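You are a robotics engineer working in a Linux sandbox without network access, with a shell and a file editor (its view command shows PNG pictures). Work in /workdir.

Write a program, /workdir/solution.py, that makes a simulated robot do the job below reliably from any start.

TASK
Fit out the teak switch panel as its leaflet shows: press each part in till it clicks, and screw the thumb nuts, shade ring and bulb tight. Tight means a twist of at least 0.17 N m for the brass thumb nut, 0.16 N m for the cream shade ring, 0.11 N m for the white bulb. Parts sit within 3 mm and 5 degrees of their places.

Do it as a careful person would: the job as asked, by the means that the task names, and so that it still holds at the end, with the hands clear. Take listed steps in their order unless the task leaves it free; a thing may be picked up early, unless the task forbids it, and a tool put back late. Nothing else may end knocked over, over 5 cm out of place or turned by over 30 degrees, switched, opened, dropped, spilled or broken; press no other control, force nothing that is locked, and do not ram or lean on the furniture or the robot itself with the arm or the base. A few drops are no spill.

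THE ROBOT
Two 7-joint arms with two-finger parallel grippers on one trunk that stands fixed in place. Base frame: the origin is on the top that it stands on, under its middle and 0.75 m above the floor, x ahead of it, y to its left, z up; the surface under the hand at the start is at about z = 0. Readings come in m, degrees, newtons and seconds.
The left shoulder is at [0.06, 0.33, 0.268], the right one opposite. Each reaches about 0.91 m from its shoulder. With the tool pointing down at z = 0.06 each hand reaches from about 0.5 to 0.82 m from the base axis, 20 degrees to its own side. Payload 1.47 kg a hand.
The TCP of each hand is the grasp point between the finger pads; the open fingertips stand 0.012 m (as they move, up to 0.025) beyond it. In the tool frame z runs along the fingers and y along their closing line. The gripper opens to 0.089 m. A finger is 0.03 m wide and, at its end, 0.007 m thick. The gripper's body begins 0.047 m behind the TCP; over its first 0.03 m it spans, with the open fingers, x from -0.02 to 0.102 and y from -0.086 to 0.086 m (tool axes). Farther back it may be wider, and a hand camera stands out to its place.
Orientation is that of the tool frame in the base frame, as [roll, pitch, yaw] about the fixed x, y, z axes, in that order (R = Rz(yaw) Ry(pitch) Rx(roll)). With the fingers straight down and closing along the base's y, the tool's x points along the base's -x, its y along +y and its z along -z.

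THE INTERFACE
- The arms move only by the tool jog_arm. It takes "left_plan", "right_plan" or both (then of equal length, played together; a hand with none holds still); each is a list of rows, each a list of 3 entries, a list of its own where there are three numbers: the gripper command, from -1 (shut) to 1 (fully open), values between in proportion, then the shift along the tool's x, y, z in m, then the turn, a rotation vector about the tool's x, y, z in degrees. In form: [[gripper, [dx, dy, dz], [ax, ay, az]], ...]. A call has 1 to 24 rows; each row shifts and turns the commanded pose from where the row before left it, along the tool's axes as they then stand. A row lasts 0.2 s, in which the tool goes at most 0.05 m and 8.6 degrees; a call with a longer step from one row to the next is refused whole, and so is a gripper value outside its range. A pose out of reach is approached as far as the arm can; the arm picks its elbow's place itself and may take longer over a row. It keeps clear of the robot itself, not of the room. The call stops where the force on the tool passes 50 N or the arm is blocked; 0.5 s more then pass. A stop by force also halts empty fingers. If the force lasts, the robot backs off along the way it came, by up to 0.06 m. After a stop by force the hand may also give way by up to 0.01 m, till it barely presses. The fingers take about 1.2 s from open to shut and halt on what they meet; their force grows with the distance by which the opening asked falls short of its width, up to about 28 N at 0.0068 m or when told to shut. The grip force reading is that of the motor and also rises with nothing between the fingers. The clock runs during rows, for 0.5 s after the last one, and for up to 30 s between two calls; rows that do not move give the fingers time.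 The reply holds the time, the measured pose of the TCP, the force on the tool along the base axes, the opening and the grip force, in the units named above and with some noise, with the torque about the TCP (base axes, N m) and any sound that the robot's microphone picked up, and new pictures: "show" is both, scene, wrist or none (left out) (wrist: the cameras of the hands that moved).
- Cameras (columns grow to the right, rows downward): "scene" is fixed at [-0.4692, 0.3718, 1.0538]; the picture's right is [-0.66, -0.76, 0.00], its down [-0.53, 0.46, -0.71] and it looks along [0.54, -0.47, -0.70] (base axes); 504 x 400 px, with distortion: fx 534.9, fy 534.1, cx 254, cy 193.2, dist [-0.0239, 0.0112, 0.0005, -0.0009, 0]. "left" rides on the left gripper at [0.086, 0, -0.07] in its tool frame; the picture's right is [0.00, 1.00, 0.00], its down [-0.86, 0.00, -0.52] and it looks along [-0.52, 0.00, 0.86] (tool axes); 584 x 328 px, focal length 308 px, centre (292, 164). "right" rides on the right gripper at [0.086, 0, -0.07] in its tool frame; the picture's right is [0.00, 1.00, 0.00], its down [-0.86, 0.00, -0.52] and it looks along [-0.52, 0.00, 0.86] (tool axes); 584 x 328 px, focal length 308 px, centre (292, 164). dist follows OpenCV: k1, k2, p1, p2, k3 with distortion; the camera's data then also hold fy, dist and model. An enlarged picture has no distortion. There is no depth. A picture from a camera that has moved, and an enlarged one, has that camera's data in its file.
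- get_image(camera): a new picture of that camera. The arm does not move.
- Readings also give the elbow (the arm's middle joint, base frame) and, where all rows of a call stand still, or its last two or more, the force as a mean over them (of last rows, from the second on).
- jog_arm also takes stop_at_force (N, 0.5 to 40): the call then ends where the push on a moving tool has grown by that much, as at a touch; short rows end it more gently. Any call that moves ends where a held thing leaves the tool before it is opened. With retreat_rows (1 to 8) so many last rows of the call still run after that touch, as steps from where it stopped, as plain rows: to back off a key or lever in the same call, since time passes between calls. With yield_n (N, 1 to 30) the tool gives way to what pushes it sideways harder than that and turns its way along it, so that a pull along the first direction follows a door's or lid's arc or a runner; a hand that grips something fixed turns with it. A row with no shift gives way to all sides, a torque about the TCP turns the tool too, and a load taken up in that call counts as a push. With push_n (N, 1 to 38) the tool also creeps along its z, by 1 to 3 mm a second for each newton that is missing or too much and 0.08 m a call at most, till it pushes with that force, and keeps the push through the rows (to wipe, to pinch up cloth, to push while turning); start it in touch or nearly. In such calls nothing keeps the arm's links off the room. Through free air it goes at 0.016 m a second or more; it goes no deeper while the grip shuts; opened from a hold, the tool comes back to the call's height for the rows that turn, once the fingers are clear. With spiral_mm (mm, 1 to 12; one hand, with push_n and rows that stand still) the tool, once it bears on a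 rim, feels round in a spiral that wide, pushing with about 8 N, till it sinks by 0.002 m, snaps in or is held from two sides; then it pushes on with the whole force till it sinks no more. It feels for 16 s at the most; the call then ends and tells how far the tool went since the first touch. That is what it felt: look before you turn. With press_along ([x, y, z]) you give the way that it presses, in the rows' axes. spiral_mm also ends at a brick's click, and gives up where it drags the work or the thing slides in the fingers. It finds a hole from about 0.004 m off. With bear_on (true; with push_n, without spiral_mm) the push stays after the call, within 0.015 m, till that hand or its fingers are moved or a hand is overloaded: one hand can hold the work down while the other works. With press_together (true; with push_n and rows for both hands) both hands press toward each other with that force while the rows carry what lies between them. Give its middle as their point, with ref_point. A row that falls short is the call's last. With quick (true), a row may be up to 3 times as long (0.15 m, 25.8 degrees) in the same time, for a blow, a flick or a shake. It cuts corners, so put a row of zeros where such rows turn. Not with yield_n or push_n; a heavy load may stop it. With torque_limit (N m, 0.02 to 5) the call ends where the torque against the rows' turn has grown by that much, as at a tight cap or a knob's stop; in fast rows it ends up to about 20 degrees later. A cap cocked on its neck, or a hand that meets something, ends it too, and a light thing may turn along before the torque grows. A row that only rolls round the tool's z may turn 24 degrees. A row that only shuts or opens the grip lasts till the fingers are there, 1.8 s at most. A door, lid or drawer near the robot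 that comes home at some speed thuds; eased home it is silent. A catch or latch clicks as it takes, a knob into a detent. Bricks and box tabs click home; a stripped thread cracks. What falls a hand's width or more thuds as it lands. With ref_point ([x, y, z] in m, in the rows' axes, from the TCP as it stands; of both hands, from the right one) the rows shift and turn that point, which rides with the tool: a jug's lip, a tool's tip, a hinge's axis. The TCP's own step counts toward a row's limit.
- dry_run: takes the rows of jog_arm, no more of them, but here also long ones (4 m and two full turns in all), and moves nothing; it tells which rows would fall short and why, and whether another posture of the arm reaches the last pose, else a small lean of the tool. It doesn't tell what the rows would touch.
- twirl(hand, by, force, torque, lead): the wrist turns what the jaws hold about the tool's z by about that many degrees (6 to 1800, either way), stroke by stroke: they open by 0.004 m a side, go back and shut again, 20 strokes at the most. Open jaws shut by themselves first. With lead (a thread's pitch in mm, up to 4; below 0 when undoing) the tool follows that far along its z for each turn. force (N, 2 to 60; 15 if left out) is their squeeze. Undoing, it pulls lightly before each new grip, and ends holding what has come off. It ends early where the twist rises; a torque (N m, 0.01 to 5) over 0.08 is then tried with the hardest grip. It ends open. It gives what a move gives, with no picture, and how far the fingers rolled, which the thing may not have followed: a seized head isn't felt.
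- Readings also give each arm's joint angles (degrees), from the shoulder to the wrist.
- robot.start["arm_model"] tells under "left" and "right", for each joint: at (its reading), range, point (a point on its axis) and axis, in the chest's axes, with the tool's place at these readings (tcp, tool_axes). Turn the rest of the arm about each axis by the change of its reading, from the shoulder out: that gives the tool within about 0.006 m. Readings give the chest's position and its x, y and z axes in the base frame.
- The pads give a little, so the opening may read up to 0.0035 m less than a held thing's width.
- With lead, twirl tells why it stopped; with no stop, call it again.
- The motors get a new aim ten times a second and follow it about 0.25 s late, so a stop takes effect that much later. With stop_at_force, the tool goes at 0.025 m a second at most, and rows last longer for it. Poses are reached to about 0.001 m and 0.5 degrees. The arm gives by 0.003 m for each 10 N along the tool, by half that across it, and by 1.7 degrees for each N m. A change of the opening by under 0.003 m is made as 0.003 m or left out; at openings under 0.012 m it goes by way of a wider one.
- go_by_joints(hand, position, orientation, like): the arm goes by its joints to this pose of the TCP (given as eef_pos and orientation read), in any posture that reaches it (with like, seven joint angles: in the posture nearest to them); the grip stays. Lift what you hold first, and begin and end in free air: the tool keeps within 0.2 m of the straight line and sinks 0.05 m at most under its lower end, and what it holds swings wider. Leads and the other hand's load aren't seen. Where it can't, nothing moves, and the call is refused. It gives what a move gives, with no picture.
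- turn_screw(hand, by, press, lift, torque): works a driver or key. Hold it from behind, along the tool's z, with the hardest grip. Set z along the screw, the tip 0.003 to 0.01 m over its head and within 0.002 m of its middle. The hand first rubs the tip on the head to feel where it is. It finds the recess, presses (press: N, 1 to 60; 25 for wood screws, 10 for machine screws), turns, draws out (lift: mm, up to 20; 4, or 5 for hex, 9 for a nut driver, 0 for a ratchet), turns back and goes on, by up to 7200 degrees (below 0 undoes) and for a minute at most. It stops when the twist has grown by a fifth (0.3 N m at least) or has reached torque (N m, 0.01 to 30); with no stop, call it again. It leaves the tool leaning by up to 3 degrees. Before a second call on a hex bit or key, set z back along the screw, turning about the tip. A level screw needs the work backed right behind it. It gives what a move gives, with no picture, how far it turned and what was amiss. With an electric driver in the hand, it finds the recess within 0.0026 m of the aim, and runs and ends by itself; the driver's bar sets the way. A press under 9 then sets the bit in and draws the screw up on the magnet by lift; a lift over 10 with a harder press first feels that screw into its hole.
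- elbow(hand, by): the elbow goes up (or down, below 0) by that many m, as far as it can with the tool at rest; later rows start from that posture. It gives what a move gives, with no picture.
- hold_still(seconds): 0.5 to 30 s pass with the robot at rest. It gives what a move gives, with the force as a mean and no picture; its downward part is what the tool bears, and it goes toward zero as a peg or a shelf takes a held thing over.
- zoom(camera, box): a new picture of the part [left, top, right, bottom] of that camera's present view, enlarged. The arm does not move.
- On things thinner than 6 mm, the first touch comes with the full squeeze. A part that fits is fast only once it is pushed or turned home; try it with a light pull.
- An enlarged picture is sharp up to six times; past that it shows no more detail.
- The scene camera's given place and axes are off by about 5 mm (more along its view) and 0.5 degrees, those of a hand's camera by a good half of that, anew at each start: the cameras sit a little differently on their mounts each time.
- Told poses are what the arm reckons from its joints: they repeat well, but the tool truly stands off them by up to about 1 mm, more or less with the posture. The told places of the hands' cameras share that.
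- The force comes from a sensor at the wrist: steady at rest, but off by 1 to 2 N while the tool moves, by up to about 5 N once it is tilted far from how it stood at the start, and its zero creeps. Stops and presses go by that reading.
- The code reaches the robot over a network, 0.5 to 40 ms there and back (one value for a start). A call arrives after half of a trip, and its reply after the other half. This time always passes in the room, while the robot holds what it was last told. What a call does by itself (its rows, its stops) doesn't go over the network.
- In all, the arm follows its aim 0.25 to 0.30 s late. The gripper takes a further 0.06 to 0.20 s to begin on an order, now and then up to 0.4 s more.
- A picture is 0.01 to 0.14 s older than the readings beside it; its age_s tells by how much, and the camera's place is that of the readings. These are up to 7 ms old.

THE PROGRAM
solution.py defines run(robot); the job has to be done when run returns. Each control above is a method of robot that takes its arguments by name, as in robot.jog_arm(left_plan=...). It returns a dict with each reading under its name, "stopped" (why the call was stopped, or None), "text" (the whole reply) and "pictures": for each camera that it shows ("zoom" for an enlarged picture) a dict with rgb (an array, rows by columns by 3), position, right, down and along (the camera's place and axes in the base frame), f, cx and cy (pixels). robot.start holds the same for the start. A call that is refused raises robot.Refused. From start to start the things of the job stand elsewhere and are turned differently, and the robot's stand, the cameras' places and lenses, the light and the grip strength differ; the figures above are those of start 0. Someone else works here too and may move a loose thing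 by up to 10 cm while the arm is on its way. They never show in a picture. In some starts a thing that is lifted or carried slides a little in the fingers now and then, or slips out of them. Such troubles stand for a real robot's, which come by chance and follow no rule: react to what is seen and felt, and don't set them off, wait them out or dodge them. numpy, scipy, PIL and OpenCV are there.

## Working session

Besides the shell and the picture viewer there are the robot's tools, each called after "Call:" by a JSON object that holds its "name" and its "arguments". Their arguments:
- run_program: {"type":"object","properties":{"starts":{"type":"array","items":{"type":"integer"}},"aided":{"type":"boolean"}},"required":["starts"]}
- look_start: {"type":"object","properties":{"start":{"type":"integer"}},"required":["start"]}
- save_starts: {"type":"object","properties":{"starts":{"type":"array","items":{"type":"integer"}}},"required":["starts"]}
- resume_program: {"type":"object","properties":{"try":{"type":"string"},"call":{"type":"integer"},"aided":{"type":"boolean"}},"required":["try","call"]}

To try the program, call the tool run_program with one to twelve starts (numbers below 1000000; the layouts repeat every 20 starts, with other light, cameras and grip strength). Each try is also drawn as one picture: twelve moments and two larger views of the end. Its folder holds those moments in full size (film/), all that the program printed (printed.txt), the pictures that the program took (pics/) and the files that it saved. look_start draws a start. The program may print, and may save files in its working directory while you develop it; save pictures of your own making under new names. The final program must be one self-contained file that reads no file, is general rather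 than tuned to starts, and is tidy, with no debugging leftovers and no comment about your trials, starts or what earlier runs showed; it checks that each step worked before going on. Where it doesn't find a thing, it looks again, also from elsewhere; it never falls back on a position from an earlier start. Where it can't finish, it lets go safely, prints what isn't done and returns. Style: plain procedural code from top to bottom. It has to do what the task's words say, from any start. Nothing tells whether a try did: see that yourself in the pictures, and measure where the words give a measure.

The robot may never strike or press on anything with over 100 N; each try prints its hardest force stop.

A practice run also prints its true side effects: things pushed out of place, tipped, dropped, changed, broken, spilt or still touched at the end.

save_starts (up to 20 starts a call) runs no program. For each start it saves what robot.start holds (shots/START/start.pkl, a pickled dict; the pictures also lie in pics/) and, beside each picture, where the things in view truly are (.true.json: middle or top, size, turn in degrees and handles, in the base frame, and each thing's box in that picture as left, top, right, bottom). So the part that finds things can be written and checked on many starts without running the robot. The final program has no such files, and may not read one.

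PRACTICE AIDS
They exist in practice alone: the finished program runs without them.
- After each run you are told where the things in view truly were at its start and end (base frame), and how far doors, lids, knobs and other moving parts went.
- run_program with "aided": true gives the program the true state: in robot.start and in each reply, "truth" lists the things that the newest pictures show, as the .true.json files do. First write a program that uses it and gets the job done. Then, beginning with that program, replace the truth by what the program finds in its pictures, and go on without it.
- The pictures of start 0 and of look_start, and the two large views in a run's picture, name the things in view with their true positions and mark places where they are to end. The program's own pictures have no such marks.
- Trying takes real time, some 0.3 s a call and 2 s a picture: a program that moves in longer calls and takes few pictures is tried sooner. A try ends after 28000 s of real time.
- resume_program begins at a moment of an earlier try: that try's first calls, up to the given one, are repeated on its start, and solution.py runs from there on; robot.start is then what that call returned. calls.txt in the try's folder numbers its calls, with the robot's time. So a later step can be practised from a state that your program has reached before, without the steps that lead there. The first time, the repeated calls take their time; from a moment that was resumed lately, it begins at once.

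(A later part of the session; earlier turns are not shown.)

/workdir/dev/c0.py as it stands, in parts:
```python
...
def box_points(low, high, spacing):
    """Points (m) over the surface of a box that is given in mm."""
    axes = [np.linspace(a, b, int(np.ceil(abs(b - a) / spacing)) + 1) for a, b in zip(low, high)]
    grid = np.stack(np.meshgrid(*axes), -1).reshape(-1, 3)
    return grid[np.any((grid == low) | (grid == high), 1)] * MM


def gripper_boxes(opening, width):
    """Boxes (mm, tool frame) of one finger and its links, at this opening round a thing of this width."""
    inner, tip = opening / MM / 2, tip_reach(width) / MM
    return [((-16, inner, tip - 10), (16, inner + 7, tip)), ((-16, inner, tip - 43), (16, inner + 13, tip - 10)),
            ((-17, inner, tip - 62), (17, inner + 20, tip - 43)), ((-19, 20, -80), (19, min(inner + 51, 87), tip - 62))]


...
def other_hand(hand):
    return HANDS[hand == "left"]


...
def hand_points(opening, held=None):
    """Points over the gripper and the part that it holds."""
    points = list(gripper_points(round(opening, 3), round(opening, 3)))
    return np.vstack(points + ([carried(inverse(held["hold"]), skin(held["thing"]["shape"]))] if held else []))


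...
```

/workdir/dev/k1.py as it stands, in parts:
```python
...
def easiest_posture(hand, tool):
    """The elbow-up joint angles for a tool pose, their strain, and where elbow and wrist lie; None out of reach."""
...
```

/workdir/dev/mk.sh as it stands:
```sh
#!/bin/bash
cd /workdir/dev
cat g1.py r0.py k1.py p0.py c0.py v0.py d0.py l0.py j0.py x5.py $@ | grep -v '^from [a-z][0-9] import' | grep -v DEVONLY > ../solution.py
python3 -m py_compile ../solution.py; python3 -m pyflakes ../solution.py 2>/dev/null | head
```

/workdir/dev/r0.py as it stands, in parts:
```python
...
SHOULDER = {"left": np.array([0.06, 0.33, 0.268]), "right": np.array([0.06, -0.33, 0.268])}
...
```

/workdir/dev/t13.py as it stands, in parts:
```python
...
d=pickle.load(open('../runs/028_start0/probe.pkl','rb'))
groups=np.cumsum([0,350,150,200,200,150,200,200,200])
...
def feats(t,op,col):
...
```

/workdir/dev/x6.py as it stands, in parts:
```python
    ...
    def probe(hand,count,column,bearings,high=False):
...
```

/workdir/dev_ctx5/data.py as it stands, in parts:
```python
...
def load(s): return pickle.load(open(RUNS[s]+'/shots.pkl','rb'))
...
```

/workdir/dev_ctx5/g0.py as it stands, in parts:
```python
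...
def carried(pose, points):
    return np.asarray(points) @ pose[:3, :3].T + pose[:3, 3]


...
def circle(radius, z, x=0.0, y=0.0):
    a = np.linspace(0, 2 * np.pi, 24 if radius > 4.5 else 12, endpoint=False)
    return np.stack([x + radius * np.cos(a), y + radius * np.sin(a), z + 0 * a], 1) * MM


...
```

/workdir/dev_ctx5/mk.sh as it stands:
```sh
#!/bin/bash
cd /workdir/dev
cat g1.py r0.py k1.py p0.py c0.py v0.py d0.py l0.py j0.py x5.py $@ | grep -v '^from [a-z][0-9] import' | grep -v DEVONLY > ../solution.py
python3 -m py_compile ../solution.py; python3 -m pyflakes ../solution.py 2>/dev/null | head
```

View /workdir/tmp/o.png

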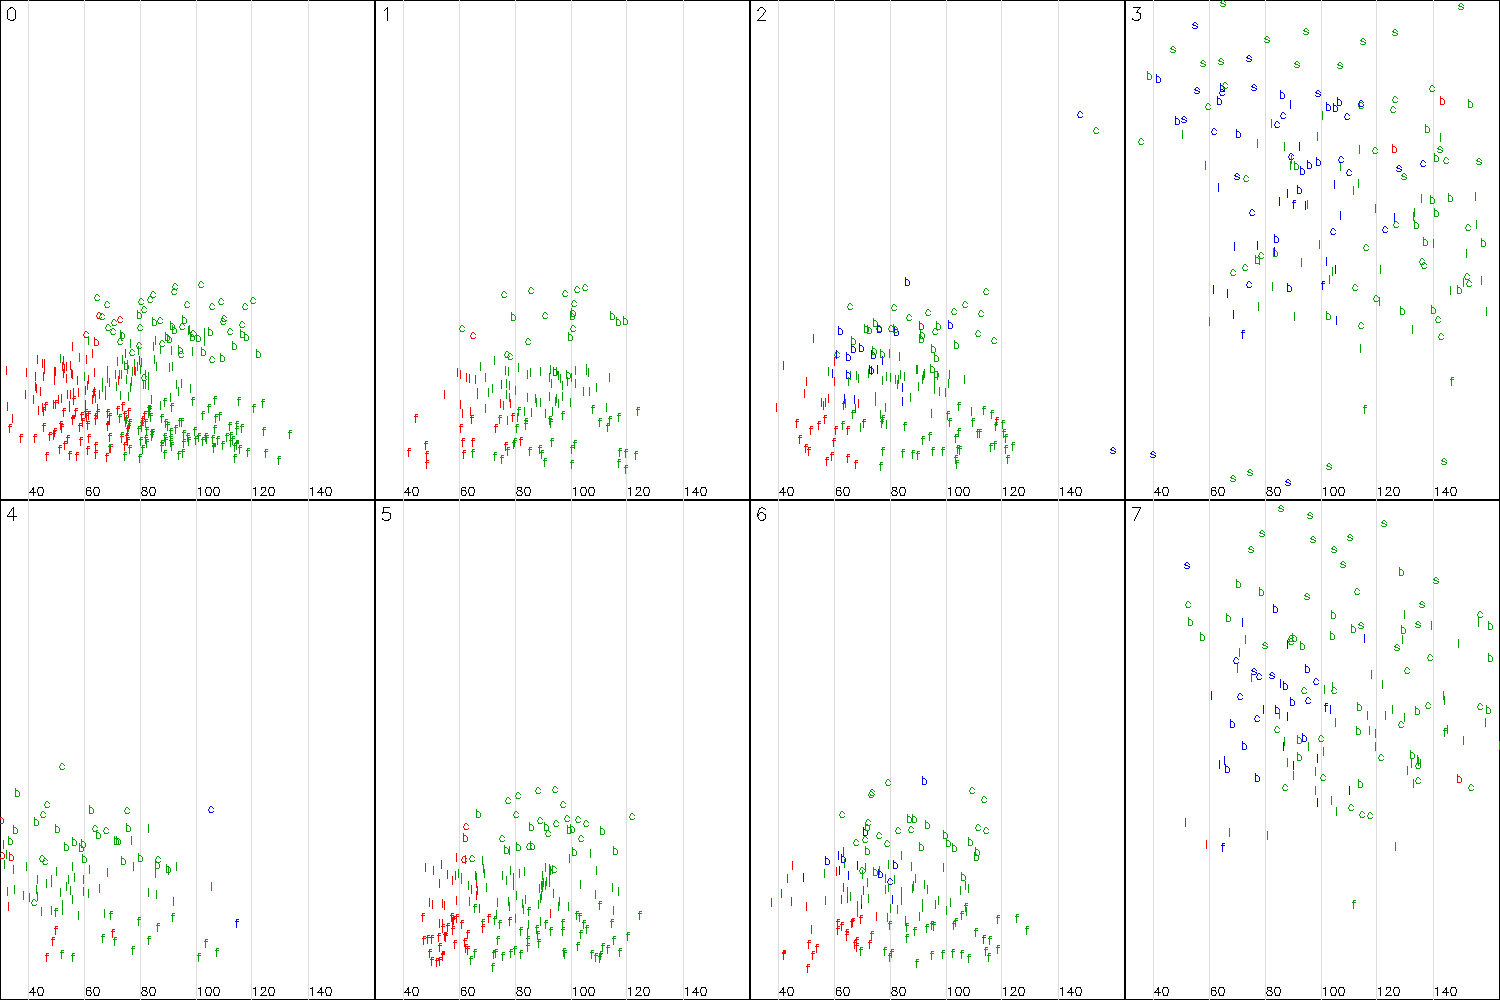

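```bash
cd /workdir/dev; cat >> t13.py <<'E'
im=np.full((1000,1500,3),255,np.uint8)
for k,(gs,S) in enumerate((((0,1,6),2.0),((5,2),2.0),((4,),2.0),((7,),1.0),((3,),1.0))):
    ox,oy=250+500*(k%3),250+500*(k//3)
    for r in (63,80,100,150,200): cv2.circle(im,(ox,oy),int(r*S),(200,200,200))
    for g in gs:
      for h,t,op,n,text,col,gap,via,q in d[groups[g]:groups[g+1]]:
        m=re.findall(r'row (\d+): ([^;]*); short by ([\d.]+) m and ([\d.]+)',text)
        if m and 'meet' not in m[0][1]: continue
        c=(0,160,0) if not m else (0,0,255) if 'body' in m[0][1] else (255,0,0)
        if k<3:
            if m and int(m[0][0])!=n: continue
            bx=gripper_boxes(gap,gap); f=np.vstack([box_points(l,h,4.5) for l,h in bx[:2]]); f=carried(t,np.vstack([f,f*[1,-1,1]]))
            p=f[np.linalg.norm(f[:,:2]-col,axis=1).argmin()]
            F=feats(t,gap,col)
            if F[1:,0].min()<F[0,0]-0.004 and m: continue
        else: p=t[:3,3]
        x,y=(p[:2]-col)*1000*S
        cv2.circle(im,(int(ox-y),int(oy-x)),3,c,-1 if not m or int(m[0][0])==n else 1)
cv2.imwrite('/workdir/tmp/o.png',im)
E
python3 t13.py >/dev/null
```

```text
(no output)
```

View /workdir/tmp/o.png

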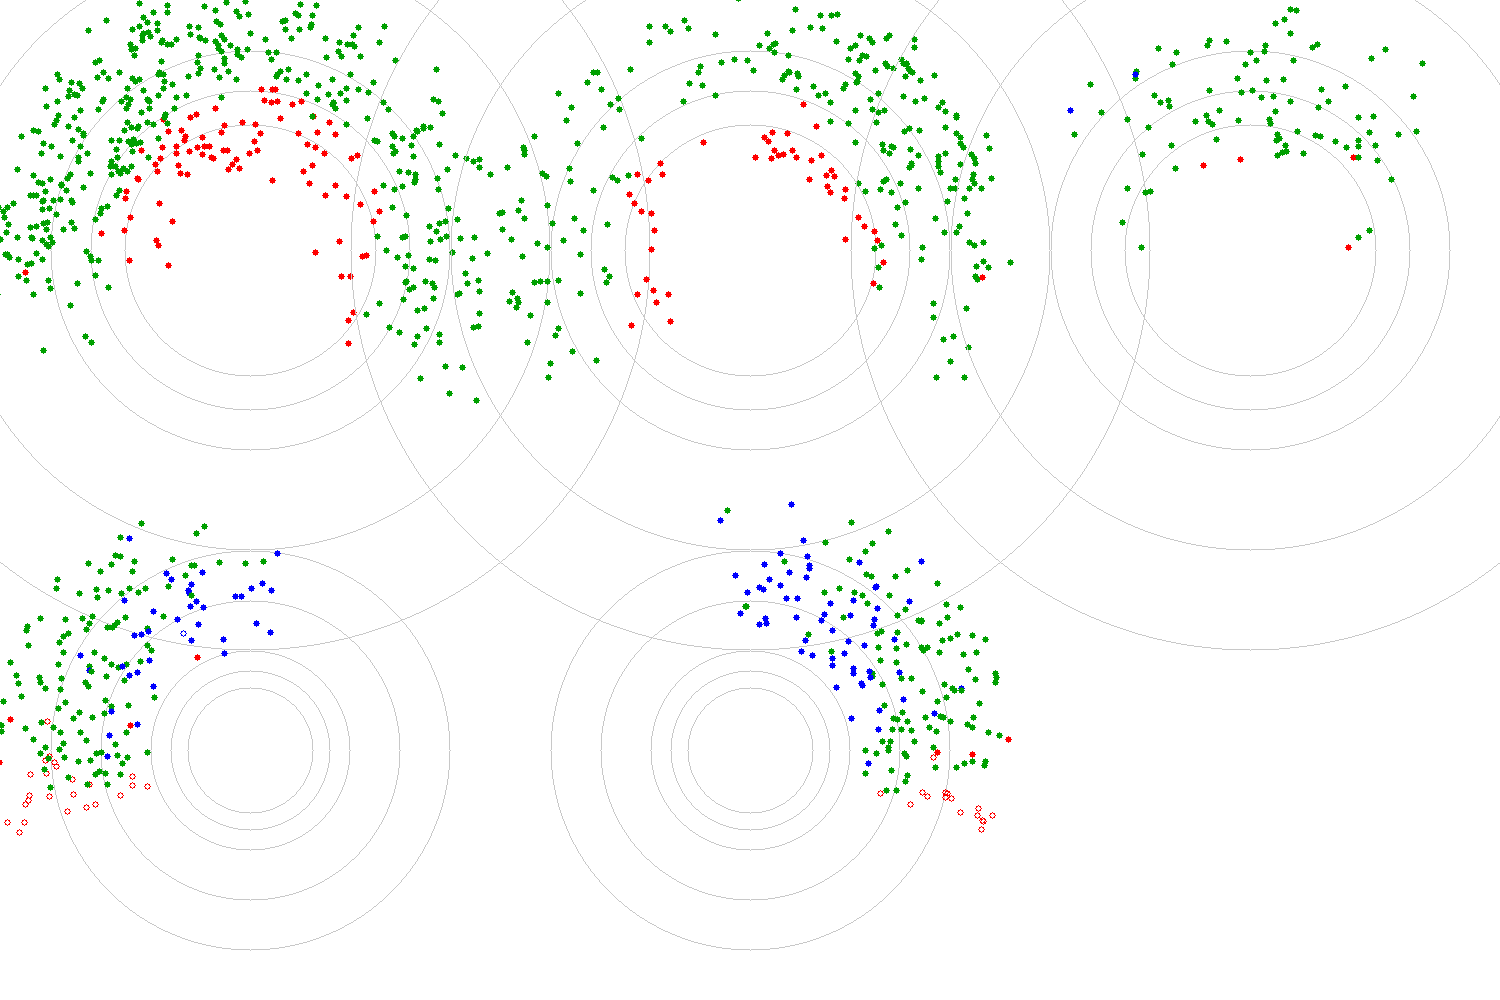

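```bash
cd /workdir/dev; cat > t14.py <<'E'
import pickle,re
from c0 import *
d=pickle.load(open('../runs/028_start0/probe.pkl','rb'))
groups=np.cumsum([0,350,150,200,200,150,200,200,200])
for gs in ((2,3),(6,7)):
    P=[];Y=[];S=[];WR=[]
    for g in gs:
        for h,t,op,n,text,col,gap,via,q in d[groups[g]:groups[g+1]]:
            m=re.findall(r'row (\d+): ([^;]*); short by ([\d.]+) m and ([\d.]+)',text)
            if m and (int(m[0][0])!=n or 'other' not in m[0][1]): continue
            p=easiest_posture(h,t)
            P.append(carried(t,hand_points(0.035))-SHOULDER[other_hand(h)]); Y.append(bool(m)); WR.append(p['wrist']-SHOULDER[other_hand(h)])
            S.append(carried(t, [[0, 0, -0.12], [0, 0, -0.18], [0, 0, -0.25]])-SHOULDER[other_hand(h)])
    P=np.array(P)[:,::3];Y=np.array(Y);S=np.array(S)
    def score(D):
        o=np.argsort(D); e=np.cumsum(~Y[o])+(Y.sum()-np.cumsum(Y[o])); k=e.argmin(); return e[k],D[o][k].round(3),D[Y].max().round(3),np.percentile(D[Y],90).round(3)
    print(h,len(Y),Y.sum(),'old',score(np.linalg.norm(S*[1,1,0.5],axis=2).min(1)))
    res=[]
    for dx in np.arange(-0.02,0.08,0.01):
        for dy in np.arange(-0.04,0.05,0.01):
            for dz in (-0.02,0,0.02,0.04):
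                for sz in (1,0.7):
                    res.append((score(np.linalg.norm((P-[dx,dy,dz])*[1,1,sz],axis=2).min(1)),round(dx,2),round(dy,2),dz,sz))
    res.sort(); print(*res[:4],sep='\n'); print([r for r in res if r[1:] in ((0.03,0,0,1),(0.03,0,0,0.7),(0.04,0,0,1),(0,0,0,1))])
E
OMP_NUM_THREADS=1 python3 t14.py | sed 's/np.float64//g;s/np.int64//g'
```

```text
right 298 81 old ((66), (0.146), (0.249), (0.201))
(((7), (0.083), (0.095), (0.082)), (0.07), (0.01), 0.02, 1)
(((8), (0.072), (0.075), (0.068)), (0.07), (-0.01), 0.02, 1)
(((9), (0.072), (0.078), (0.072)), (0.07), (0.0), 0.02, 0.7)
(((9), (0.075), (0.085), (0.074)), (0.07), (0.0), 0.02, 1)
[(((26), (0.088), (0.104), (0.093)), (0.04), (0.0), 0, 1), (((35), (0.091), (0.113), (0.099)), (0.03), (0.0), 0, 1), (((41), (0.09), (0.108), (0.095)), (0.03), (0.0), 0, 0.7), (((64), (0.094), (0.141), (0.124)), (0.0), (0.0), 0, 1)]
left 279 53 old ((42), (0.146), (0.194), (0.179))
(((9), (0.068), (0.088), (0.075)), (0.06), (0.0), 0.02, 0.7)
(((9), (0.079), (0.096), (0.086)), (0.06), (-0.01), 0.02, 1)
(((10), (0.055), (0.074), (0.063)), (0.07), (0.01), 0.02, 0.7)
(((10), (0.09), (0.11), (0.098)), (0.05), (-0.02), 0.02, 1)
[(((13), (0.075), (0.097), (0.083)), (0.04), (0.0), 0, 1), (((15), (0.075), (0.098), (0.087)), (0.03), (0.0), 0, 0.7), (((16), (0.077), (0.103), (0.088)), (0.03), (0.0), 0, 1), (((35), (0.1), (0.126), (0.113)), (0.0), (0.0), 0, 1)]
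```

```bash
cd /workdir/dev; grep -E '^(=====|SETBACK|PLAN|AWAY|DRAG|LOOK|HOVER|NO VIEW|THING)' ../runs/026_start4/log.txt | cut -c1-260 | head -120
```

```text
THING board [ 0.268 -0.022  0.034] 1.0 0.7 
THING stand [ 0.614 -0.035  0.13 ] 1.0 0 [0.25  0.444 0.26 ]
THING rack [ 0.41  -0.35   0.011] 1.0 0.7 
THING cover strip [ 0.44  -0.02   0.005] 1.0 0.86 
THING white socket [ 0.29  -0.451  0.015] 1.0 0.88 
THING bell module [0.337 0.302 0.022] 1.0 0.65 
THING fuse carrier [0.243 0.282 0.022] 1.0 0.8 
THING knob [0.289 0.476 0.01 ] 1.0 0.43 
THING brown module [0.261 0.213 0.022] 1.0 0.65 
THING regulator [ 0.337 -0.261  0.021] 1.0 0.66 
THING brown socket [ 0.23  -0.307  0.015] 1.0 0.62 
THING white module [0.291 0.608 0.022] 1.0 0.52 
THING knob [0.362 0.477 0.01 ] 1.0 0.42 
THING bulb [0.398 0.572 0.039] 1.0 0.36 
THING white module [0.187 0.186 0.022] 1.0 0.58 
THING night light [ 0.46  -0.214  0.013] 0.0 0.71 
THING fuse carrier [0.167 0.413 0.022] 1.0 0.63 
THING thumb nut [0.394 0.16  0.009] 1.0 0.79 
THING thumb nut [0.418 0.235 0.009] 1.0 0.8 
THING white module [0.089 0.051 0.022] 1.0 0.63 
THING white module [0.534 0.203 0.022] 1.0 0.79 
THING brown module [0.175 0.33  0.022] 1.0 0.67 
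THING charger [ 0.07  -0.224  0.011] 0.0 0.87 
THING bulb [ 0.514 -0.32   0.039] 1.0 0.81 
THING knob [ 0.073 -0.065  0.01 ] 1.0 0.84 
THING regulator [0.638 0.637 0.021] 1.0 0.4 
THING red module [0.081 0.245 0.022] 1.0 0.63 
THING shade ring [ 0.349 -0.35   0.008] 1.0 0.86 
THING thumb nut [0.291 0.539 0.009] 1.0 0.33 
THING regulator [0.593 0.637 0.021] 1.0 0.38 
THING clutter [0.21  0.683 0.08 ] 1.0 0 [0.06  0.057 0.16 ]
THING clutter [0.208 0.493 0.015] 1.0 0 [0.015 0.012 0.03 ]
THING clutter [0.208 0.542 0.015] 1.0 0 [0.015 0.009 0.03 ]
THING clutter [0.208 0.602 0.015] 1.0 0 [0.015 0.015 0.03 ]
THING clutter [0.289 0.674 0.015] 1.0 0 [0.027 0.045 0.03 ]
THING clutter [0.4   0.632 0.08 ] 1.0 0 [0.111 0.111 0.16 ]
THING clutter [0.454 0.596 0.015] 1.0 0 [0.009 0.015 0.03 ]
THING clutter [ 0.505 -0.521  0.015] 1.0 0 [0.081 0.006 0.03 ]
===== ('red module', (-117, -45, 15)) 117 42
NO VIEW there is no way for the arm
LOOK red module [0.081 0.245 0.022] [('red module', 0.76, 1.0, [-0.0, -0.0, -0.0], [])]
PLAN red module right seat False c6.6 w24 o50 s32/32 a-15 [0.08  0.245 0.022] [0.348 0.217 0.   ]
HOVER red module sure 0.61 share 0.61 [ 1.024 -1.018  0.   ] 1.7
SETBACK red module the fingers met something at the red module
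NO VIEW there is no way for the arm
NO VIEW there is no way for the arm
LOOK red module [0.081 0.244 0.022] [('red module', 0.59, 1.0, [-1.0, 0.0, 0.0], [])]
PLAN red module left seat False c4.7 w24 o50 s32/32 a-15 [0.081 0.245 0.022] [0.447 0.373 0.   ]
HOVER red module sure 0.72 share 0.72 [-0.692  0.577  0.   ] 3.9
SETBACK red module the fingers met something at the red module
LOOK red module [0.08  0.245 0.022] [('red module', 0.75, 1.0, [1.0, 0.0, 0.0], [])]
DRAG red module [0.012 0.    0.   ]
SETBACK red module no fingertip gets there
LOOK red module [0.081 0.245 0.022] [('red module', 0.73, 1.0, [0.0, -1.0, 0.0], [])]
DRAG red module [0.012 0.    0.   ]
SETBACK red module no fingertip gets there
NO VIEW the arm was stopped on its way
LOOK red module [0.081 0.245 0.022] [('red module', 0.71, 1.0, [-0.0, 0.0, 0.0], [])]
DRAG red module [0.012 0.    0.   ]
SETBACK red module no fingertip gets there
LOOK red module [0.081 0.245 0.022] [('red module', 0.75, 1.0, [0.0, 0.0, 0.0], [])]
DRAG red module [0.012 0.    0.   ]
SETBACK red module no fingertip gets there
LOOK red module [0.081 0.245 0.022] [('red module', 0.74, 1.0, [0.0, -0.0, 0.0], [])]
DRAG red module [0.012 0.    0.   ]
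SETBACK red module no fingertip gets there
NO VIEW there is no way for the arm
LOOK red module [0.081 0.245 0.022] [('red module', 0.72, 1.0, [-1.0, 0.0, 0.0], [])]
DRAG red module [0.012 0.    0.   ]
SETBACK red module no fingertip gets there
LOOK red module [0.081 0.245 0.022] [('red module', 0.75, 1.0, [1.0, -0.0, 0.0], [])]
DRAG red module [0.012 0.    0.   ]
SETBACK red module no fingertip gets there
NO VIEW there is no way for the arm
LOOK red module [0.081 0.245 0.022] [('red module', 0.7, 1.0, [-0.0, 0.0, 0.0], [])]
DRAG red module [0.012 0.    0.   ]
SETBACK red module no fingertip gets there
===== ('white module', (-88, -45, 15)) 658 534
LOOK white module [0.534 0.203 0.022] [('white module', 0.89, 1.0, [-1.0, 0.0, -0.0], [])]
PLAN white module left seat False c8.5 w46 o82 s32/32 a30 [0.533 0.204 0.022] [0.348 0.217 0.   ]
HOVER white module sure 0.20 share 0.73 [ 0.568 -1.294  0.   ] 0.4
SETBACK white module the fingers didn't get the white module
LOOK white module [0.534 0.202 0.022] [('white module', 0.9, 1.0, [-0.0, 1.0, 0.0], [])]
PLAN white module left seat False c8.1 w46 o82 s32/32 a30 [0.534 0.204 0.022] [0.447 0.373 0.   ]
HOVER white module sure 0.91 share 0.91 [ 0.018 -1.65   0.   ] 0.0
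SETBACK white module the fingers didn't get the white module
LOOK white module [0.534 0.202 0.022] [('white module', 0.92, 1.0, [-0.0, 0.0, 0.0], [])]
PLAN white module left seat False c8.2 w46 o82 s40/40 a30 [0.533 0.202 0.022] [0.447 0.373 0.   ]
HOVER white module sure 0.16 share 0.71 [ 1.478 -1.789  0.   ] 0.6
SETBACK white module the white module isn't as it was
LOOK white module [0.533 0.202 0.022] [('white module', 0.91, 1.0, [0.0, 1.0, 0.0], [])]
PLAN white module left seat False c7.8 w46 o82 s22/22 a30 [0.533 0.203 0.022] [0.447 0.373 0.   ]
HOVER white module sure 0.28 share 0.72 [ 0.451 -1.681  0.   ] 0.0
SETBACK white module the fingers didn't get the white module
LOOK white module [0.534 0.202 0.022] [('white module', 0.92, 1.0, [-0.0, 2.0, 0.0], [])]
PLAN white module left seat False c8.8 w46 o82 s40/40 a30 [0.534 0.204 0.022] [0.447 0.373 0.   ]
HOVER white module sure 0.90 share 0.90 [-0.122 -1.964  0.   ] 0.2
SETBACK white module the fingers didn't get the white module
LOOK white module [0.534 0.202 0.022] [('white module', 0.92, 1.0, [-1.0, 0.0, 0.0], [])]
DRAG white module [0.    0.028 0.   ]
SETBACK white module no fingertip gets there
LOOK white module [0.533 0.202 0.022] [('white module', 0.92, 1.0, [-0.0, 0.0, 0.0], [])]
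DRAG white module [0.    0.028 0.   ]
SETBACK white module no fingertip gets there
LOOK white module [0.533 0.202 0.022] [('white module', 0.92, 1.0, [-0.0, -0.0, 0.0], [])]
DRAG white module [0.    0.028 0.   ]
SETBACK white module no fingertip gets there
LOOK white module [0.533 0.202 0.022] [('white module', 0.91, 1.0, [0.0, -0.0, 0.0], [])]
DRAG white module [0.    0.028 0.   ]
SETBACK white module no fingertip gets there
LOOK white module [0.533 0.202 0.022] [('white module', 0.92, 1.0, [0.0, -0.0, 0.0], [])]
DRAG white module [0.    0.028 0.   ]
SETBACK white module no fingertip gets there
===== ('white module', (-59, -45, 15)) 1092 958
LOOK white module [0.533 0.202 0.022] [('white module', 0.9, 1.0, [-0.0, 0.0, 0.0], [])]
PLAN white module left seat False c6.6 w46 o82 s32/32 a30 [0.533 0.202 0.022] [0.45  0.361 0.   ]
HOVER white module sure 0.18 share 0.74 [ 1.181 -1.329  0.   ] 0.4
SETBACK white module the white module isn't as it was
LOOK white module [0.533 0.202 0.022] [('white module', 0.92, 1.0, [0.0, 1.0, 0.0], [])]
PLAN white module left seat False c7.6 w46 o82 s22/22 a30 [0.533 0.203 0.022] [0.45  0.361 0.   ]
```

Call:
{"name": "look_start", "arguments": {"start": 4}}

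```text
clock: 0.0
left_eef_pos: [0.3479, 0.178, 0.3426]
left_orientation: [-180.0, -0.1, 179.9]
left_wrist_force: [0.0, 0.0, 0.0]
left_wrist_torque: [0.0, 0.0, 0.0]
left_finger_gap: 0.0888
left_grasp_force: 0.0
left_joint angles: [44.4, -30.4, -12.3, 125.6, -6.1, 84.4, -145.7]
left_elbow: [-0.0069, 0.411, 0.5471]
right_eef_pos: [0.5497, -0.3301, 0.216]
right_orientation: [-180.0, 0.0, 180.0]
right_wrist_force: [0.0, 0.0, 0.0]
right_wrist_torque: [0.0, 0.0, 0.0]
right_finger_gap: 0.0888
right_grasp_force: 0.1
right_joint angles: [-74.1, 48.5, 95.8, 110.1, -48.9, 80.9, -145.1]
right_elbow: [0.169, -0.523, 0.466]
chest position: [-0.0, 0.0, 0.2682]
chest axes: [[1.0, 0.0, 0.0], [0.0, 1.0, 0.0], [0.0, 0.0, 1.0]]
pictures: runs/029_start4/pics/000_scene.png, runs/029_start4/pics/000_right.png, runs/029_start4/pics/000_left.png
```

View /workdir/runs/029_start4/pics/000_scene.png

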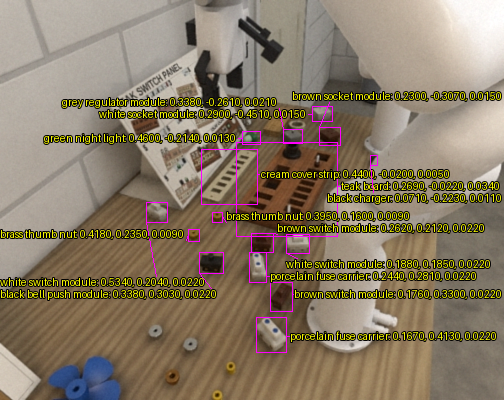

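```bash
cd /workdir/dev; cat rec.py | head -70; grep -n -A12 "^PLAN white module" ../runs/026_start4/log.txt | head -32 | cut -c1-220
```

```text
import pickle,glob,sys,os
import numpy as np
from PIL import Image
np.set_printoptions(precision=3,suppress=True,linewidth=200,legacy='1.25')
import g1
import j0
from j0 import *
def verbose():
    import l0,d0,c0,r0
    for m in (j0,l0,d0,c0,r0): m.log=print
def unbrief(t):
    t=dict(t)
    t['shape']=KINDS[t['kind']]['shape'] if t['kind'] in KINDS else make_shape([t['shape']])
    t['guesses']=[t]
    return t
_c={}
def shots(run):
    if run not in _c:
        d=glob.glob(f'/workdir/runs/{run}')[0]
        _c[run]=(*pickle.load(open(d+'/shots.pkl','rb')),sorted(glob.glob(d+'/pics/*_zoom.png'),key=lambda p:int(os.path.basename(p).split('_')[0])))
    return _c[run]
def load(run,n):
    S,ex,files=shots(run); sh=S[n]
    state.update({k:v for k,v in ex.items()})
    state['mount']=dict(sh['mount']); state['table tint']=dict(sh['tint']); state['decks']=list(sh['decks'])
    state['things']=[unbrief(t) for t in sh['things']]
    state['held']=sh['held'] and dict(sh['held'],thing=unbrief(sh['held']['thing']))
    state['busy']=sh['hand']
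    pic=dict(sh,rgb=np.array(Image.open(files[n]).convert('RGB')))
    return make_view(pic,sh['hand'],sh['tool'],sh['gap'])
def draw(img,view,shape,pose,colour,k,others=()):
    p,d=seen_edges(shape,pose,view,others,spacing=3)
    for u,v in pixels_of(view,carried(pose,p)): cv2.circle(img,(int((u+.5)*k),int((v+.5)*k)),1,colour,-1)
def picture(view,k=2,things=True,held=True,extra=()):
    img=cv2.resize(view['rgb'],None,fx=k,fy=k,interpolation=cv2.INTER_CUBIC)
    hid=list(view['robot'])
    h=state['held']
    if h: hid.append((h['thing']['shape'],view['tool']@inverse(h['hold'])))
    if things:
        for t in state['things']: draw(img,view,t['shape'],t['pose'],(0,255,255) if 'seat' in t else (255,255,0),k,hid+[(o['shape'],o['pose']) for o in state['things'] if o is not t and o['kind'] in KINDS])
    if h and held: draw(img,view,h['thing']['shape'],view['tool']@inverse(h['hold']),(255,0,255),k,view['robot'])
    for sh,po,c in extra: draw(img,view,sh,po,c,k,view['robot'])
    return img
def save(imgs,cols=2,name='/workdir/tmp/o.png'):
    h=max(i.shape[0] for i in imgs); w=max(i.shape[1] for i in imgs)
    imgs=[np.pad(i,((0,h-i.shape[0]),(0,w-i.shape[1]),(0,0))) for i in imgs]
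    while len(imgs)%cols: imgs.append(imgs[0]*0)
    Image.fromarray(np.vstack([np.hstack(imgs[i:i+cols]) for i in range(0,len(imgs),cols)])).save(name)
if __name__=='__main__':
    mode,run=sys.argv[1:3]; verbose(); out=[]
    for n in map(int,sys.argv[3:]):
        v=load(run,n)
        k=v['rgb'].shape[1]/584
        if 'f' in mode:
            if state['held']: fit_held(v)
            fit_board(v,(8,6,5,4,3,2,1.5,1))
        z=2/k if 'c' in mode else 1.1/k
        img=picture(v,z,things='r' not in mode,held='r' not in mode)
        if 'c' in mode: img=img[220:656,334:834]
        out.append(img)
    save(out,min(len(out),3 if 'c' in mode else 2))
504:PLAN white module left seat False c8.5 w46 o82 s32/32 a30 [0.533 0.204 0.022] [0.348 0.217 0.   ]
505-  t708 jog l 521.6 243.5 112.6 | 179.8 32.1 106.3 F -0.1 -1.3 -0.8 T 0.09 -0.10 0.06 g 0.082 0.2 q -42 9 44 135 43 37 72   
506-  t709 jog l 521.5 243.9 112.6 | 179.8 32.1 106.3 F -0.2 -1.3 -0.9 T 0.09 -0.11 0.07 g 0.082 0.1 q -43 9 44 135 43 37 72   
507-SHOT 28
508-HOVER white module sure 0.20 share 0.73 [ 0.568 -1.294  0.   ] 0.4
509-  t710 jog l 529.0 221.5 75.9 | 179.9 32.1 106.3 F -0.1 -1.0 -0.8 T 0.06 -0.11 0.07 g 0.082 0.0 q -41 18 46 134 40 27 74   
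510-  t711 jog l 533.7 205.2 48.1 | 179.8 32.1 106.3 F 0.0 -1.0 -0.8 T 0.06 -0.09 0.05 g 0.082 0.2 q -36 24 44 133 39 21 75 {'stop_at_force': 5}  
511-  t713 jog l 533.4 204.8 48.8 | 179.8 31.7 106.0 F -0.2 -1.0 -0.8 T 0.06 -0.09 0.06 g 0.0516 24.0 q -36 24 44 133 38 22 75   
512-  t715 jog l 533.4 204.8 48.8 | 179.8 31.7 106.0 F 0.0 -1.4 -0.8 T 0.10 -0.08 0.06 g 0.0824 0.0 q -36 24 44 133 38 22 75   
513-  t716 jog l 533.5 204.8 109.3 | 179.7 31.7 106.0 F -0.1 -1.1 -1.0 T 0.06 -0.11 0.06 g 0.0824 0.1 q -38 13 46 133 40 32 78   
514-SETBACK white module the fingers didn't get the white module
515-  t717 jog l 533.3 205.0 148.3 | 179.8 31.8 106.1 F 0.0 -1.3 -1.0 T 0.09 -0.09 0.07 g 0.0824 0.1 q -40 6 46 131 42 39 80   
516-  t722 jog l 495.8 189.8 131.1 | -179.7 -30.9 20.0 F 0.6 1.2 1.9 T -0.21 0.21 -0.01 g 0.0884 0.1 q -56 -16 78 148 -23 14 67   
--
525:PLAN white module left seat False c8.1 w46 o82 s32/32 a30 [0.534 0.204 0.022] [0.447 0.373 0.   ]
526-  t754 jog l 520.4 243.4 110.7 | 179.5 -32.0 -73.8 F 0.4 -1.2 -0.7 T 0.09 -0.04 0.02 g 0.0824 0.0 q 36 9 -37 133 56 46 -116   
527-SETTLE 0.0026 0.5
528-  t754 jog l 520.9 243.3 111.0 | 179.6 -32.1 -73.8 F -0.1 -1.3 -0.9 T 0.09 -0.11 0.06 g 0.0824 0.1 q 36 9 -36 133 56 46 -116   
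529-  t755 jog l 521.9 244.6 111.9 | -179.9 -32.0 -74.8 F -0.2 -1.4 -0.7 T 0.10 -0.11 0.06 g 0.0824 0.0 q 36 9 -37 133 55 46 -117   
530-  t756 jog l 521.9 244.4 111.9 | -179.9 -32.0 -74.8 F 0.0 -1.3 -0.9 T 0.08 -0.09 0.05 g 0.0824 0.0 q 36 9 -37 133 55 46 -117   
531-SHOT 30
532-HOVER white module sure 0.91 share 0.91 [ 0.018 -1.65   0.   ] 0.0
533-  t757 jog l 529.2 220.8 76.4 | 179.9 -31.9 -74.2 F 0.3 -1.4 -1.3 T 0.09 -0.06 0.03 g 0.0824 0.0 q 36 16 -33 131 64 43 -121   
534-  t759 jog l 533.1 204.7 49.2 | 180.0 -32.0 -74.2 F 0.0 -1.2 -0.6 T 0.09 -0.07 0.05 g 0.0824 0.0 q 35 21 -30 129 70 42 -124 {'stop_at_force': 5}  
535-  t761 jog l 533.0 204.7 49.2 | 179.9 -32.0 -74.2 F 0.0 -1.2 -0.4 T 0.11 -0.08 0.06 g 0.0516 23.3 q 35 21 -30 129 70 42 -124   
536-  t762 jog l 533.0 204.7 49.2 | 179.9 -32.0 -74.2 F 0.0 -1.2 -0.8 T 0.09 -0.08 0.06 g 0.0824 0.1 q 35 21 -30 129 70 42 -124   
537-  t763 jog l 533.1 204.2 109.4 | 179.9 -31.9 -74.2 F 0.0 -1.2 -0.8 T 0.09 -0.08 0.05 g 0.0824 0.1 q 37 11 -32 130 58 43 -113   
--
552:PLAN white module left seat False c8.2 w46 o82 s40/40 a30 [0.533 0.202 0.022] [0.447 0.373 0.   ]
553-  t808 jog l 519.5 250.5 106.1 | -179.7 39.7 105.5 F 0.0 -1.1 -0.9 T 0.03 -0.11 0.04 g 0.0824 0.0 q -0 9 -4 133 60 47 55   
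554-  t808 jog l 519.3 250.5 106.3 | -179.7 39.7 105.4 F 0.0 -1.1 -1.1 T 0.02 -0.11 0.05 g 0.0824 0.0 q -0 9 -4 133 60 47 55   
555-SHOT 32
```

```bash
cd /workdir/dev; rm -rf ../dev_ctx6; mkdir ../dev_ctx6; cp *.py mk.sh ../dev_ctx6/; cat ed.py; cat t10.py; grep -n "rows_through" *.py | grep -v '^[emtwxgk][0-9]*.py\|_old' ; cat v0.py
```

```text
def sub(f,a,b,n=1):
    s=open(f).read()
    assert s.count(a)>=1,(f,a[:60])
    assert n!=1 or s.count(a)==1,(f,a[:60],s.count(a))
    open(f,'w').write(s.replace(a,b))
def between(f,start,end,new):
    s=open(f).read(); i=s.index(start); j=s.index(end,i+1) if end else len(s)
    open(f,'w').write(s[:i]+new+s[j:])
from data import *
from d0 import *
import time,collections
def fmt(p,th): return f"{p['hand'][0]} c{p['cost']:.0f} w{p['width']*1000:.0f} s{slant(pick_pose(th['pose'],p)):.0f}/{slant(p['goal']@p['hold']):.0f}"+(f" a{p['askew']}" if p['askew'] else '')
for s in eval(sys.argv[1]):
    K,S,F,bare,top=pickle.load(open(f'/workdir/tmp/found{s}.pkl','rb'))
    for t in K+F: t['shape']=KINDS[t['kind']]['shape']
    F=[t for t in F if abs(middle_of(t)[1]-K[0]['pose'][1,3])<0.62]
    for t in F:
        if t['pose'][2,2]<-0.5 or (t['kind'].endswith('module') and t['pose'][2,2]<0.5):
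            g=[g for g in t['guesses'] if g['pose'][2,2]>0.9 and g['kind']==t['kind']]
            if g: t['pose']=g[0]['pose']
    F.sort(key=lambda t:-t['sure']+max(0,abs(middle_of(t)[1]-K[0]['pose'][1,3])-0.47)*5)
    F=[t for i,t in enumerate(F) if all(np.linalg.norm(middle_of(t)-middle_of(u))>0.017 for u in F[:i])]
    state.update(things=K+S+F,bare=bare,top=top,busy='right',calibrated=['right']+['left']*int(K[0]['pose'][1,3]>-0.4))
    B=K[0]['pose']; out=[]; T0=time.time()
    for name,p in [x for st in STEPS for x in st]:
        th=next((t for t in state['things'] if t['kind']==name and 'seat' not in t),None)
        if th is None: out.append('no '+name); continue
        seat=B@shift(*np.array(p)*MM); t0=time.time()
        if name=='cover strip':
            for o in loose_parts():
                if gap_between(o,th)<0.003:
                    pl=next(ferry_plans(o,None,free_spots(o,middle_of(o))),None)
                    out.append('clear '+o['kind']+' '+(fmt(pl,o) if pl else 'FAIL'))
                    if pl: o['pose']=pl['goal']
        pl=next(direct_plans(th,seat),None)
        r=min(np.linalg.norm(middle_of(th)[:2]-SHOULDER[h][:2]) for h in HANDS)
        if pl is None:
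            pl=next(ferry_plans(th,seat,free_spots(th,seat[:3,3])),None)
            if pl: out.append(f"ferry {name} r{r:.2f} {fmt(pl,th)} {time.time()-t0:.0f}s")
            else:
                pl=next(direct_plans(th,seat,[o for o in loose_parts() if o is not th]),None)
                out.append(f"{'BLOCKED' if pl else 'FAIL'} {name} r{r:.2f} {middle_of(th)[:2].round(2)} {time.time()-t0:.0f}s")
        elif pl['cost']>9: out.append(f"hard {name} r{r:.2f} {fmt(pl,th)}")
        if pl: state['busy']=pl['hand']
        th['pose']=seat; th['seat']=1
    print(s,B[:2,3].round(2),f'{time.time()-T0:.0f}s',' | '.join(out),flush=True)
c0.py:121:            for _, along, about in rows_through(pose, poses[rising:], 0, 0.02, 8):
r0.py:49:def rows_through(start, poses, grip, pace, swing):
r0.py:68:    rows = rows_through(state["aim"][hand], poses, state["grip"][hand], pace, 8.4) + still_rows(hand, rest)
r0.py:116:    rows = rows_through(state["aim"][hand], poses, state["grip"][hand], 1.0, 170)
from c0 import *

# ---------------------------------------------------------------- pictures


def told_camera(picture):
    camera = shift(*picture["position"])
    axes = np.stack([picture["right"], picture["down"], picture["along"]], 1)
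    camera[:3, :3] = Rotation.from_matrix(axes).as_matrix()
    return camera


def pixels_of(view, points):
    local = carried(inverse(view["camera"]), points)
    return view["centre"] + view["f"] * local[..., :2] / np.maximum(local[..., 2:], 1e-3)


def places_of(view, pixels, height):
    """Where the rays through these pixels meet the level plane at that height."""
    rays = (np.asarray(pixels) - view["centre"]) / view["f"] @ view["camera"][:3, :2].T + view["camera"][:3, 2]
    eye = view["camera"][:3, 3]
    return eye + rays * (height - eye[2]) / np.minimum(rays[..., 2:], -0.01)


def in_picture(view, pixels, margin=3):
    return np.all((pixels > margin) & (pixels < np.array(view["tones"].shape[1::-1]) - 1 - margin), -1)


def silhouette(view, shape, pose):
    mask = np.zeros(view["tones"].shape[:2], np.uint8)
    for body in shape["bodies"]:
        points = carried(pose, body["points"])
        points = points[carried(inverse(view["camera"]), points)[:, 2] > 0.01]
        if len(points) > 2:
            corners = np.clip(pixels_of(view, points), -4000, 4000) * 8
            cv2.fillConvexPoly(mask, cv2.convexHull(corners.astype(np.int32)), 1, shift=3)
    return mask


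def grown(mask, pixels):
    size = 2 * int(abs(pixels)) + 1
    return (cv2.dilate if pixels > 0 else cv2.erode)(mask.astype(np.uint8), np.ones((size, size), np.uint8)) > 0


def make_view(picture, hand, tool, gap):
    """A picture with its camera, what of the robot stands in it, and its tints: how much lighter, warmer and greener
    than the table each pixel is."""
    rgb = picture["rgb"].astype(np.float32)
    state["mount"].setdefault(hand, inverse(tool) @ told_camera(picture))  # DEV
    view = {"tones": cv2.GaussianBlur(np.sqrt(rgb + 4) * 16, (0, 0), 0.8), "hand": hand, "tool": tool,
            "camera": tool @ state["mount"][hand], "f": picture["f"],
            "centre": np.array([picture["cx"], picture["cy"]]) - 0.5, "robot": [(finger_shape(gap), tool)] + trunk()}
    view["rgb"] = picture["rgb"]  # DEV
    view["open"] = ~grown(sum(silhouette(view, *item) for item in view["robot"]), 2)
    mixes = np.array([[1 / 3, 1 / 3, 1 / 3], [1, 0, -1], [-0.5, 1, -0.5]], np.float32)
    tints = np.log(cv2.GaussianBlur(rgb, (0, 0), 0.8) + 6) @ mixes.T
    samples = tints[::3, ::3][view["open"][::3, ::3]]
    table = state["table tint"].get(hand, np.median(samples, 0))
    for _ in range(4):
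        alike = np.sum(((samples - table) / [0.5, 0.14, 0.035]) ** 2, 1) < 1
        if alike.mean() > 0.08:
            table = np.median(samples[alike], 0)
    state["table tint"].setdefault(hand, table)
    view["tints"] = tints - table.astype(np.float32)
    view["tt"] = table  # DEV
    return view


# ---------------------------------------------------------------- fitting shapes to pictures


def hidden_by(shape, pose, eye, points, grow):
    """Which points have the shape, grown by so much, between them and the eye."""
    back = inverse(pose)
    eye, points = carried(back, eye), carried(back, points)
    rays = points - eye
    reach = np.clip(rays @ (shape["middle"] - eye) / np.sum(rays * rays, 1), 0, 1)
    near = np.linalg.norm(eye + rays * reach[:, None] - shape["middle"], axis=1) < shape["radius"] + 0.004
    hidden = np.zeros(len(points), bool)
    for body in shape["bodies"] if near.any() else []:
        normals = body["planes"][:, :3]
        outside = normals @ eye + body["planes"][:, 3] - grow
        rate = rays[near] @ normals.T
        crossing = -outside / np.where(np.abs(rate) < 1e-12, 1e-12, rate)
        enters = np.where(rate < 0, crossing, 0).max(1)
        leaves = np.where(rate >= 0, crossing, 1).min(1)
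        hidden[near] |= enters < np.minimum(leaves, 1)
    return hidden


def seen_edges(shape, pose, view, others=(), spacing=4.0):
    """Points along the shape's visible edges and the edges' directions, in the shape's own frame."""
    eye = view["camera"][:3, 3]
    start, end, left, right = shape["edges"].transpose(1, 0, 2)
    sight = carried(inverse(pose), eye) - (start + end) / 2
    distance = np.linalg.norm(sight, axis=1)
    faces_left, faces_right = np.sum(sight * left, 1) > 0, np.sum(sight * right, 1) > 0
    shown = (faces_left != faces_right) | (shape["sharp"] & faces_left)
    start, run, sight, distance = start[shown], (end - start)[shown], sight[shown], distance[shown]
    length = np.linalg.norm(np.cross(run, sight), axis=1) * view["f"] / distance ** 2
    ends = np.cumsum(length)
    at = np.arange(spacing / 2, length.sum(), spacing)
    edge = np.searchsorted(ends, at)
    points = start[edge] + run[edge] * (1 - (ends[edge] - at) / length[edge])[:, None]
    world = carried(pose, points)
    keep = in_picture(view, pixels_of(view, world))
    for other, other_pose in [(shape, pose), *others]:
        if keep.any():
            keep[keep] = ~hidden_by(other, other_pose, eye, world[keep], other.get("halo", -0.15 * MM))
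    return points[keep], (run / np.linalg.norm(run, axis=1)[:, None])[edge][keep]


def edge_pixels(view, pose, points, directions):
    """Where edge points lie in the picture, and the unit vectors across the edges there."""
    pixels = pixels_of(view, carried(pose, points))
    along = pixels_of(view, carried(pose, points + directions * 1e-4)) - pixels
    along /= np.linalg.norm(along, axis=1)[:, None] + 1e-12
    return pixels, np.stack([-along[:, 1], along[:, 0]], 1)


def nearest_edges(view, pixels, across, reach):
    """For each point, how far across the nearest clear edge lies (px) and how clear it is (0 to 1)."""
    half = int(np.ceil(2 * reach)) + 3
    steps = np.arange(-half, half + 1.0)
    along = np.stack([across[:, 1], -across[:, 0]], 1)
    lines = pixels[:, None] + across[:, None] * steps[None, :, None]
    profile = sum(cv2.remap(view["tones"], (lines + along[:, None] * side).astype(np.float32), None,
                            cv2.INTER_LINEAR, borderMode=cv2.BORDER_REPLICATE) for side in (-1.5, 0, 1.5)) / 3
    slope = np.linalg.norm(profile[:, 2:] - profile[:, :-2], axis=2) / 2
    before, here, after = slope[:, :-2], slope[:, 1:-1], slope[:, 2:]
    offsets = steps[2:-2] + np.clip((before - after) / (2 * (before - 2 * here + after) - 1e-6), -0.5, 0.5)
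    clear = np.where((here > before) & (here >= after), here ** 2 / (here ** 2 + 6.0 ** 2), 0)
    best = np.argmax(clear * np.exp(-0.5 * (offsets / reach) ** 2), 1)
    rows = np.arange(len(pixels))
    return offsets[rows, best], clear[rows, best]


def fit_edges(sights, arrange, count, reaches):
    """Finds the count amounts (1 is a likely size) for which arrange(amounts) lays all edges on those in the pictures.

    A sight is a shape, a view and what may hide it; arrange gives for each its pose as seen from the view's camera.
    Returns the amounts, the share of the edges that the pictures show, and the number of edge points.
    """
    amounts = np.zeros(count)
    for number, reach in enumerate(reaches):
        poses = arrange(amounts)
        if number % 2 == 0:
            edges = [seen_edges(shape, pose, view, others) for (shape, view, others), pose in zip(sights, poses)]
        nudged = [arrange(amounts + 1e-3 * unit) for unit in np.eye(count)]
        rows = []
        for k, ((_, view, _), (points, directions)) in enumerate(zip(sights, edges)):
            if len(points) > 3:
                pixels, across = edge_pixels(view, poses[k], points, directions)
                rates = [np.sum((pixels_of(view, carried(moved[k], points)) - pixels) * across, 1) * 1e3 for moved in nudged]
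                rows.append(np.stack([*nearest_edges(view, pixels, across, reach), *rates], 1))
        if not rows:
            return amounts, 0.0, 0
        rows = np.vstack(rows)
        offsets, clear, rates = rows[:, 0], rows[:, 1], rows[:, 2:]
        change = np.zeros(count)
        for _ in range(3):
            weights = 0.5 * clear / (1 + ((offsets - rates @ change) / (0.6 * reach)) ** 2) ** 2 / reach ** 2
            change = np.linalg.solve(rates.T @ (rates * weights[:, None]) + np.eye(count),
                                     rates.T @ (weights * offsets) - amounts)
        amounts = amounts + change
    return amounts, np.mean(clear * np.exp(-0.5 * (offsets / 1.5) ** 2)), len(rows)


def free_pose(shape, pose, spread, axes=np.eye(4)):
    """A function from amounts to poses. spread is how far the pose may be off in three shifts (mm) and three turns
    (degrees), about the shape's middle and along the axes; there is an amount for each that isn't 0."""
    steps = np.diag(np.array(spread) * np.repeat([MM, np.pi / 180], 3))[np.array(spread) > 0]
    frame = shift(*carried(pose, shape["middle"]))
    frame[:3, :3] = axes[:3, :3]
    inside = inverse(frame) @ pose
    return lambda amounts: frame @ step_pose(amounts @ steps) @ inside


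def fit_shape(shape, pose, views, spread, others=(), reaches=(4, 3, 2, 1.5, 1, 1), axes=np.eye(4)):
    """Moves a shape onto the edges in some views. Returns its pose, the share of its edges shown, and their number."""
    posed = free_pose(shape, pose, spread, axes)
    amounts, share, number = fit_edges([(shape, view, [*view["robot"], *others]) for view in views],
                                       lambda amounts: [posed(amounts)] * len(views), np.count_nonzero(spread), reaches)
    return posed(amounts), share, number
```

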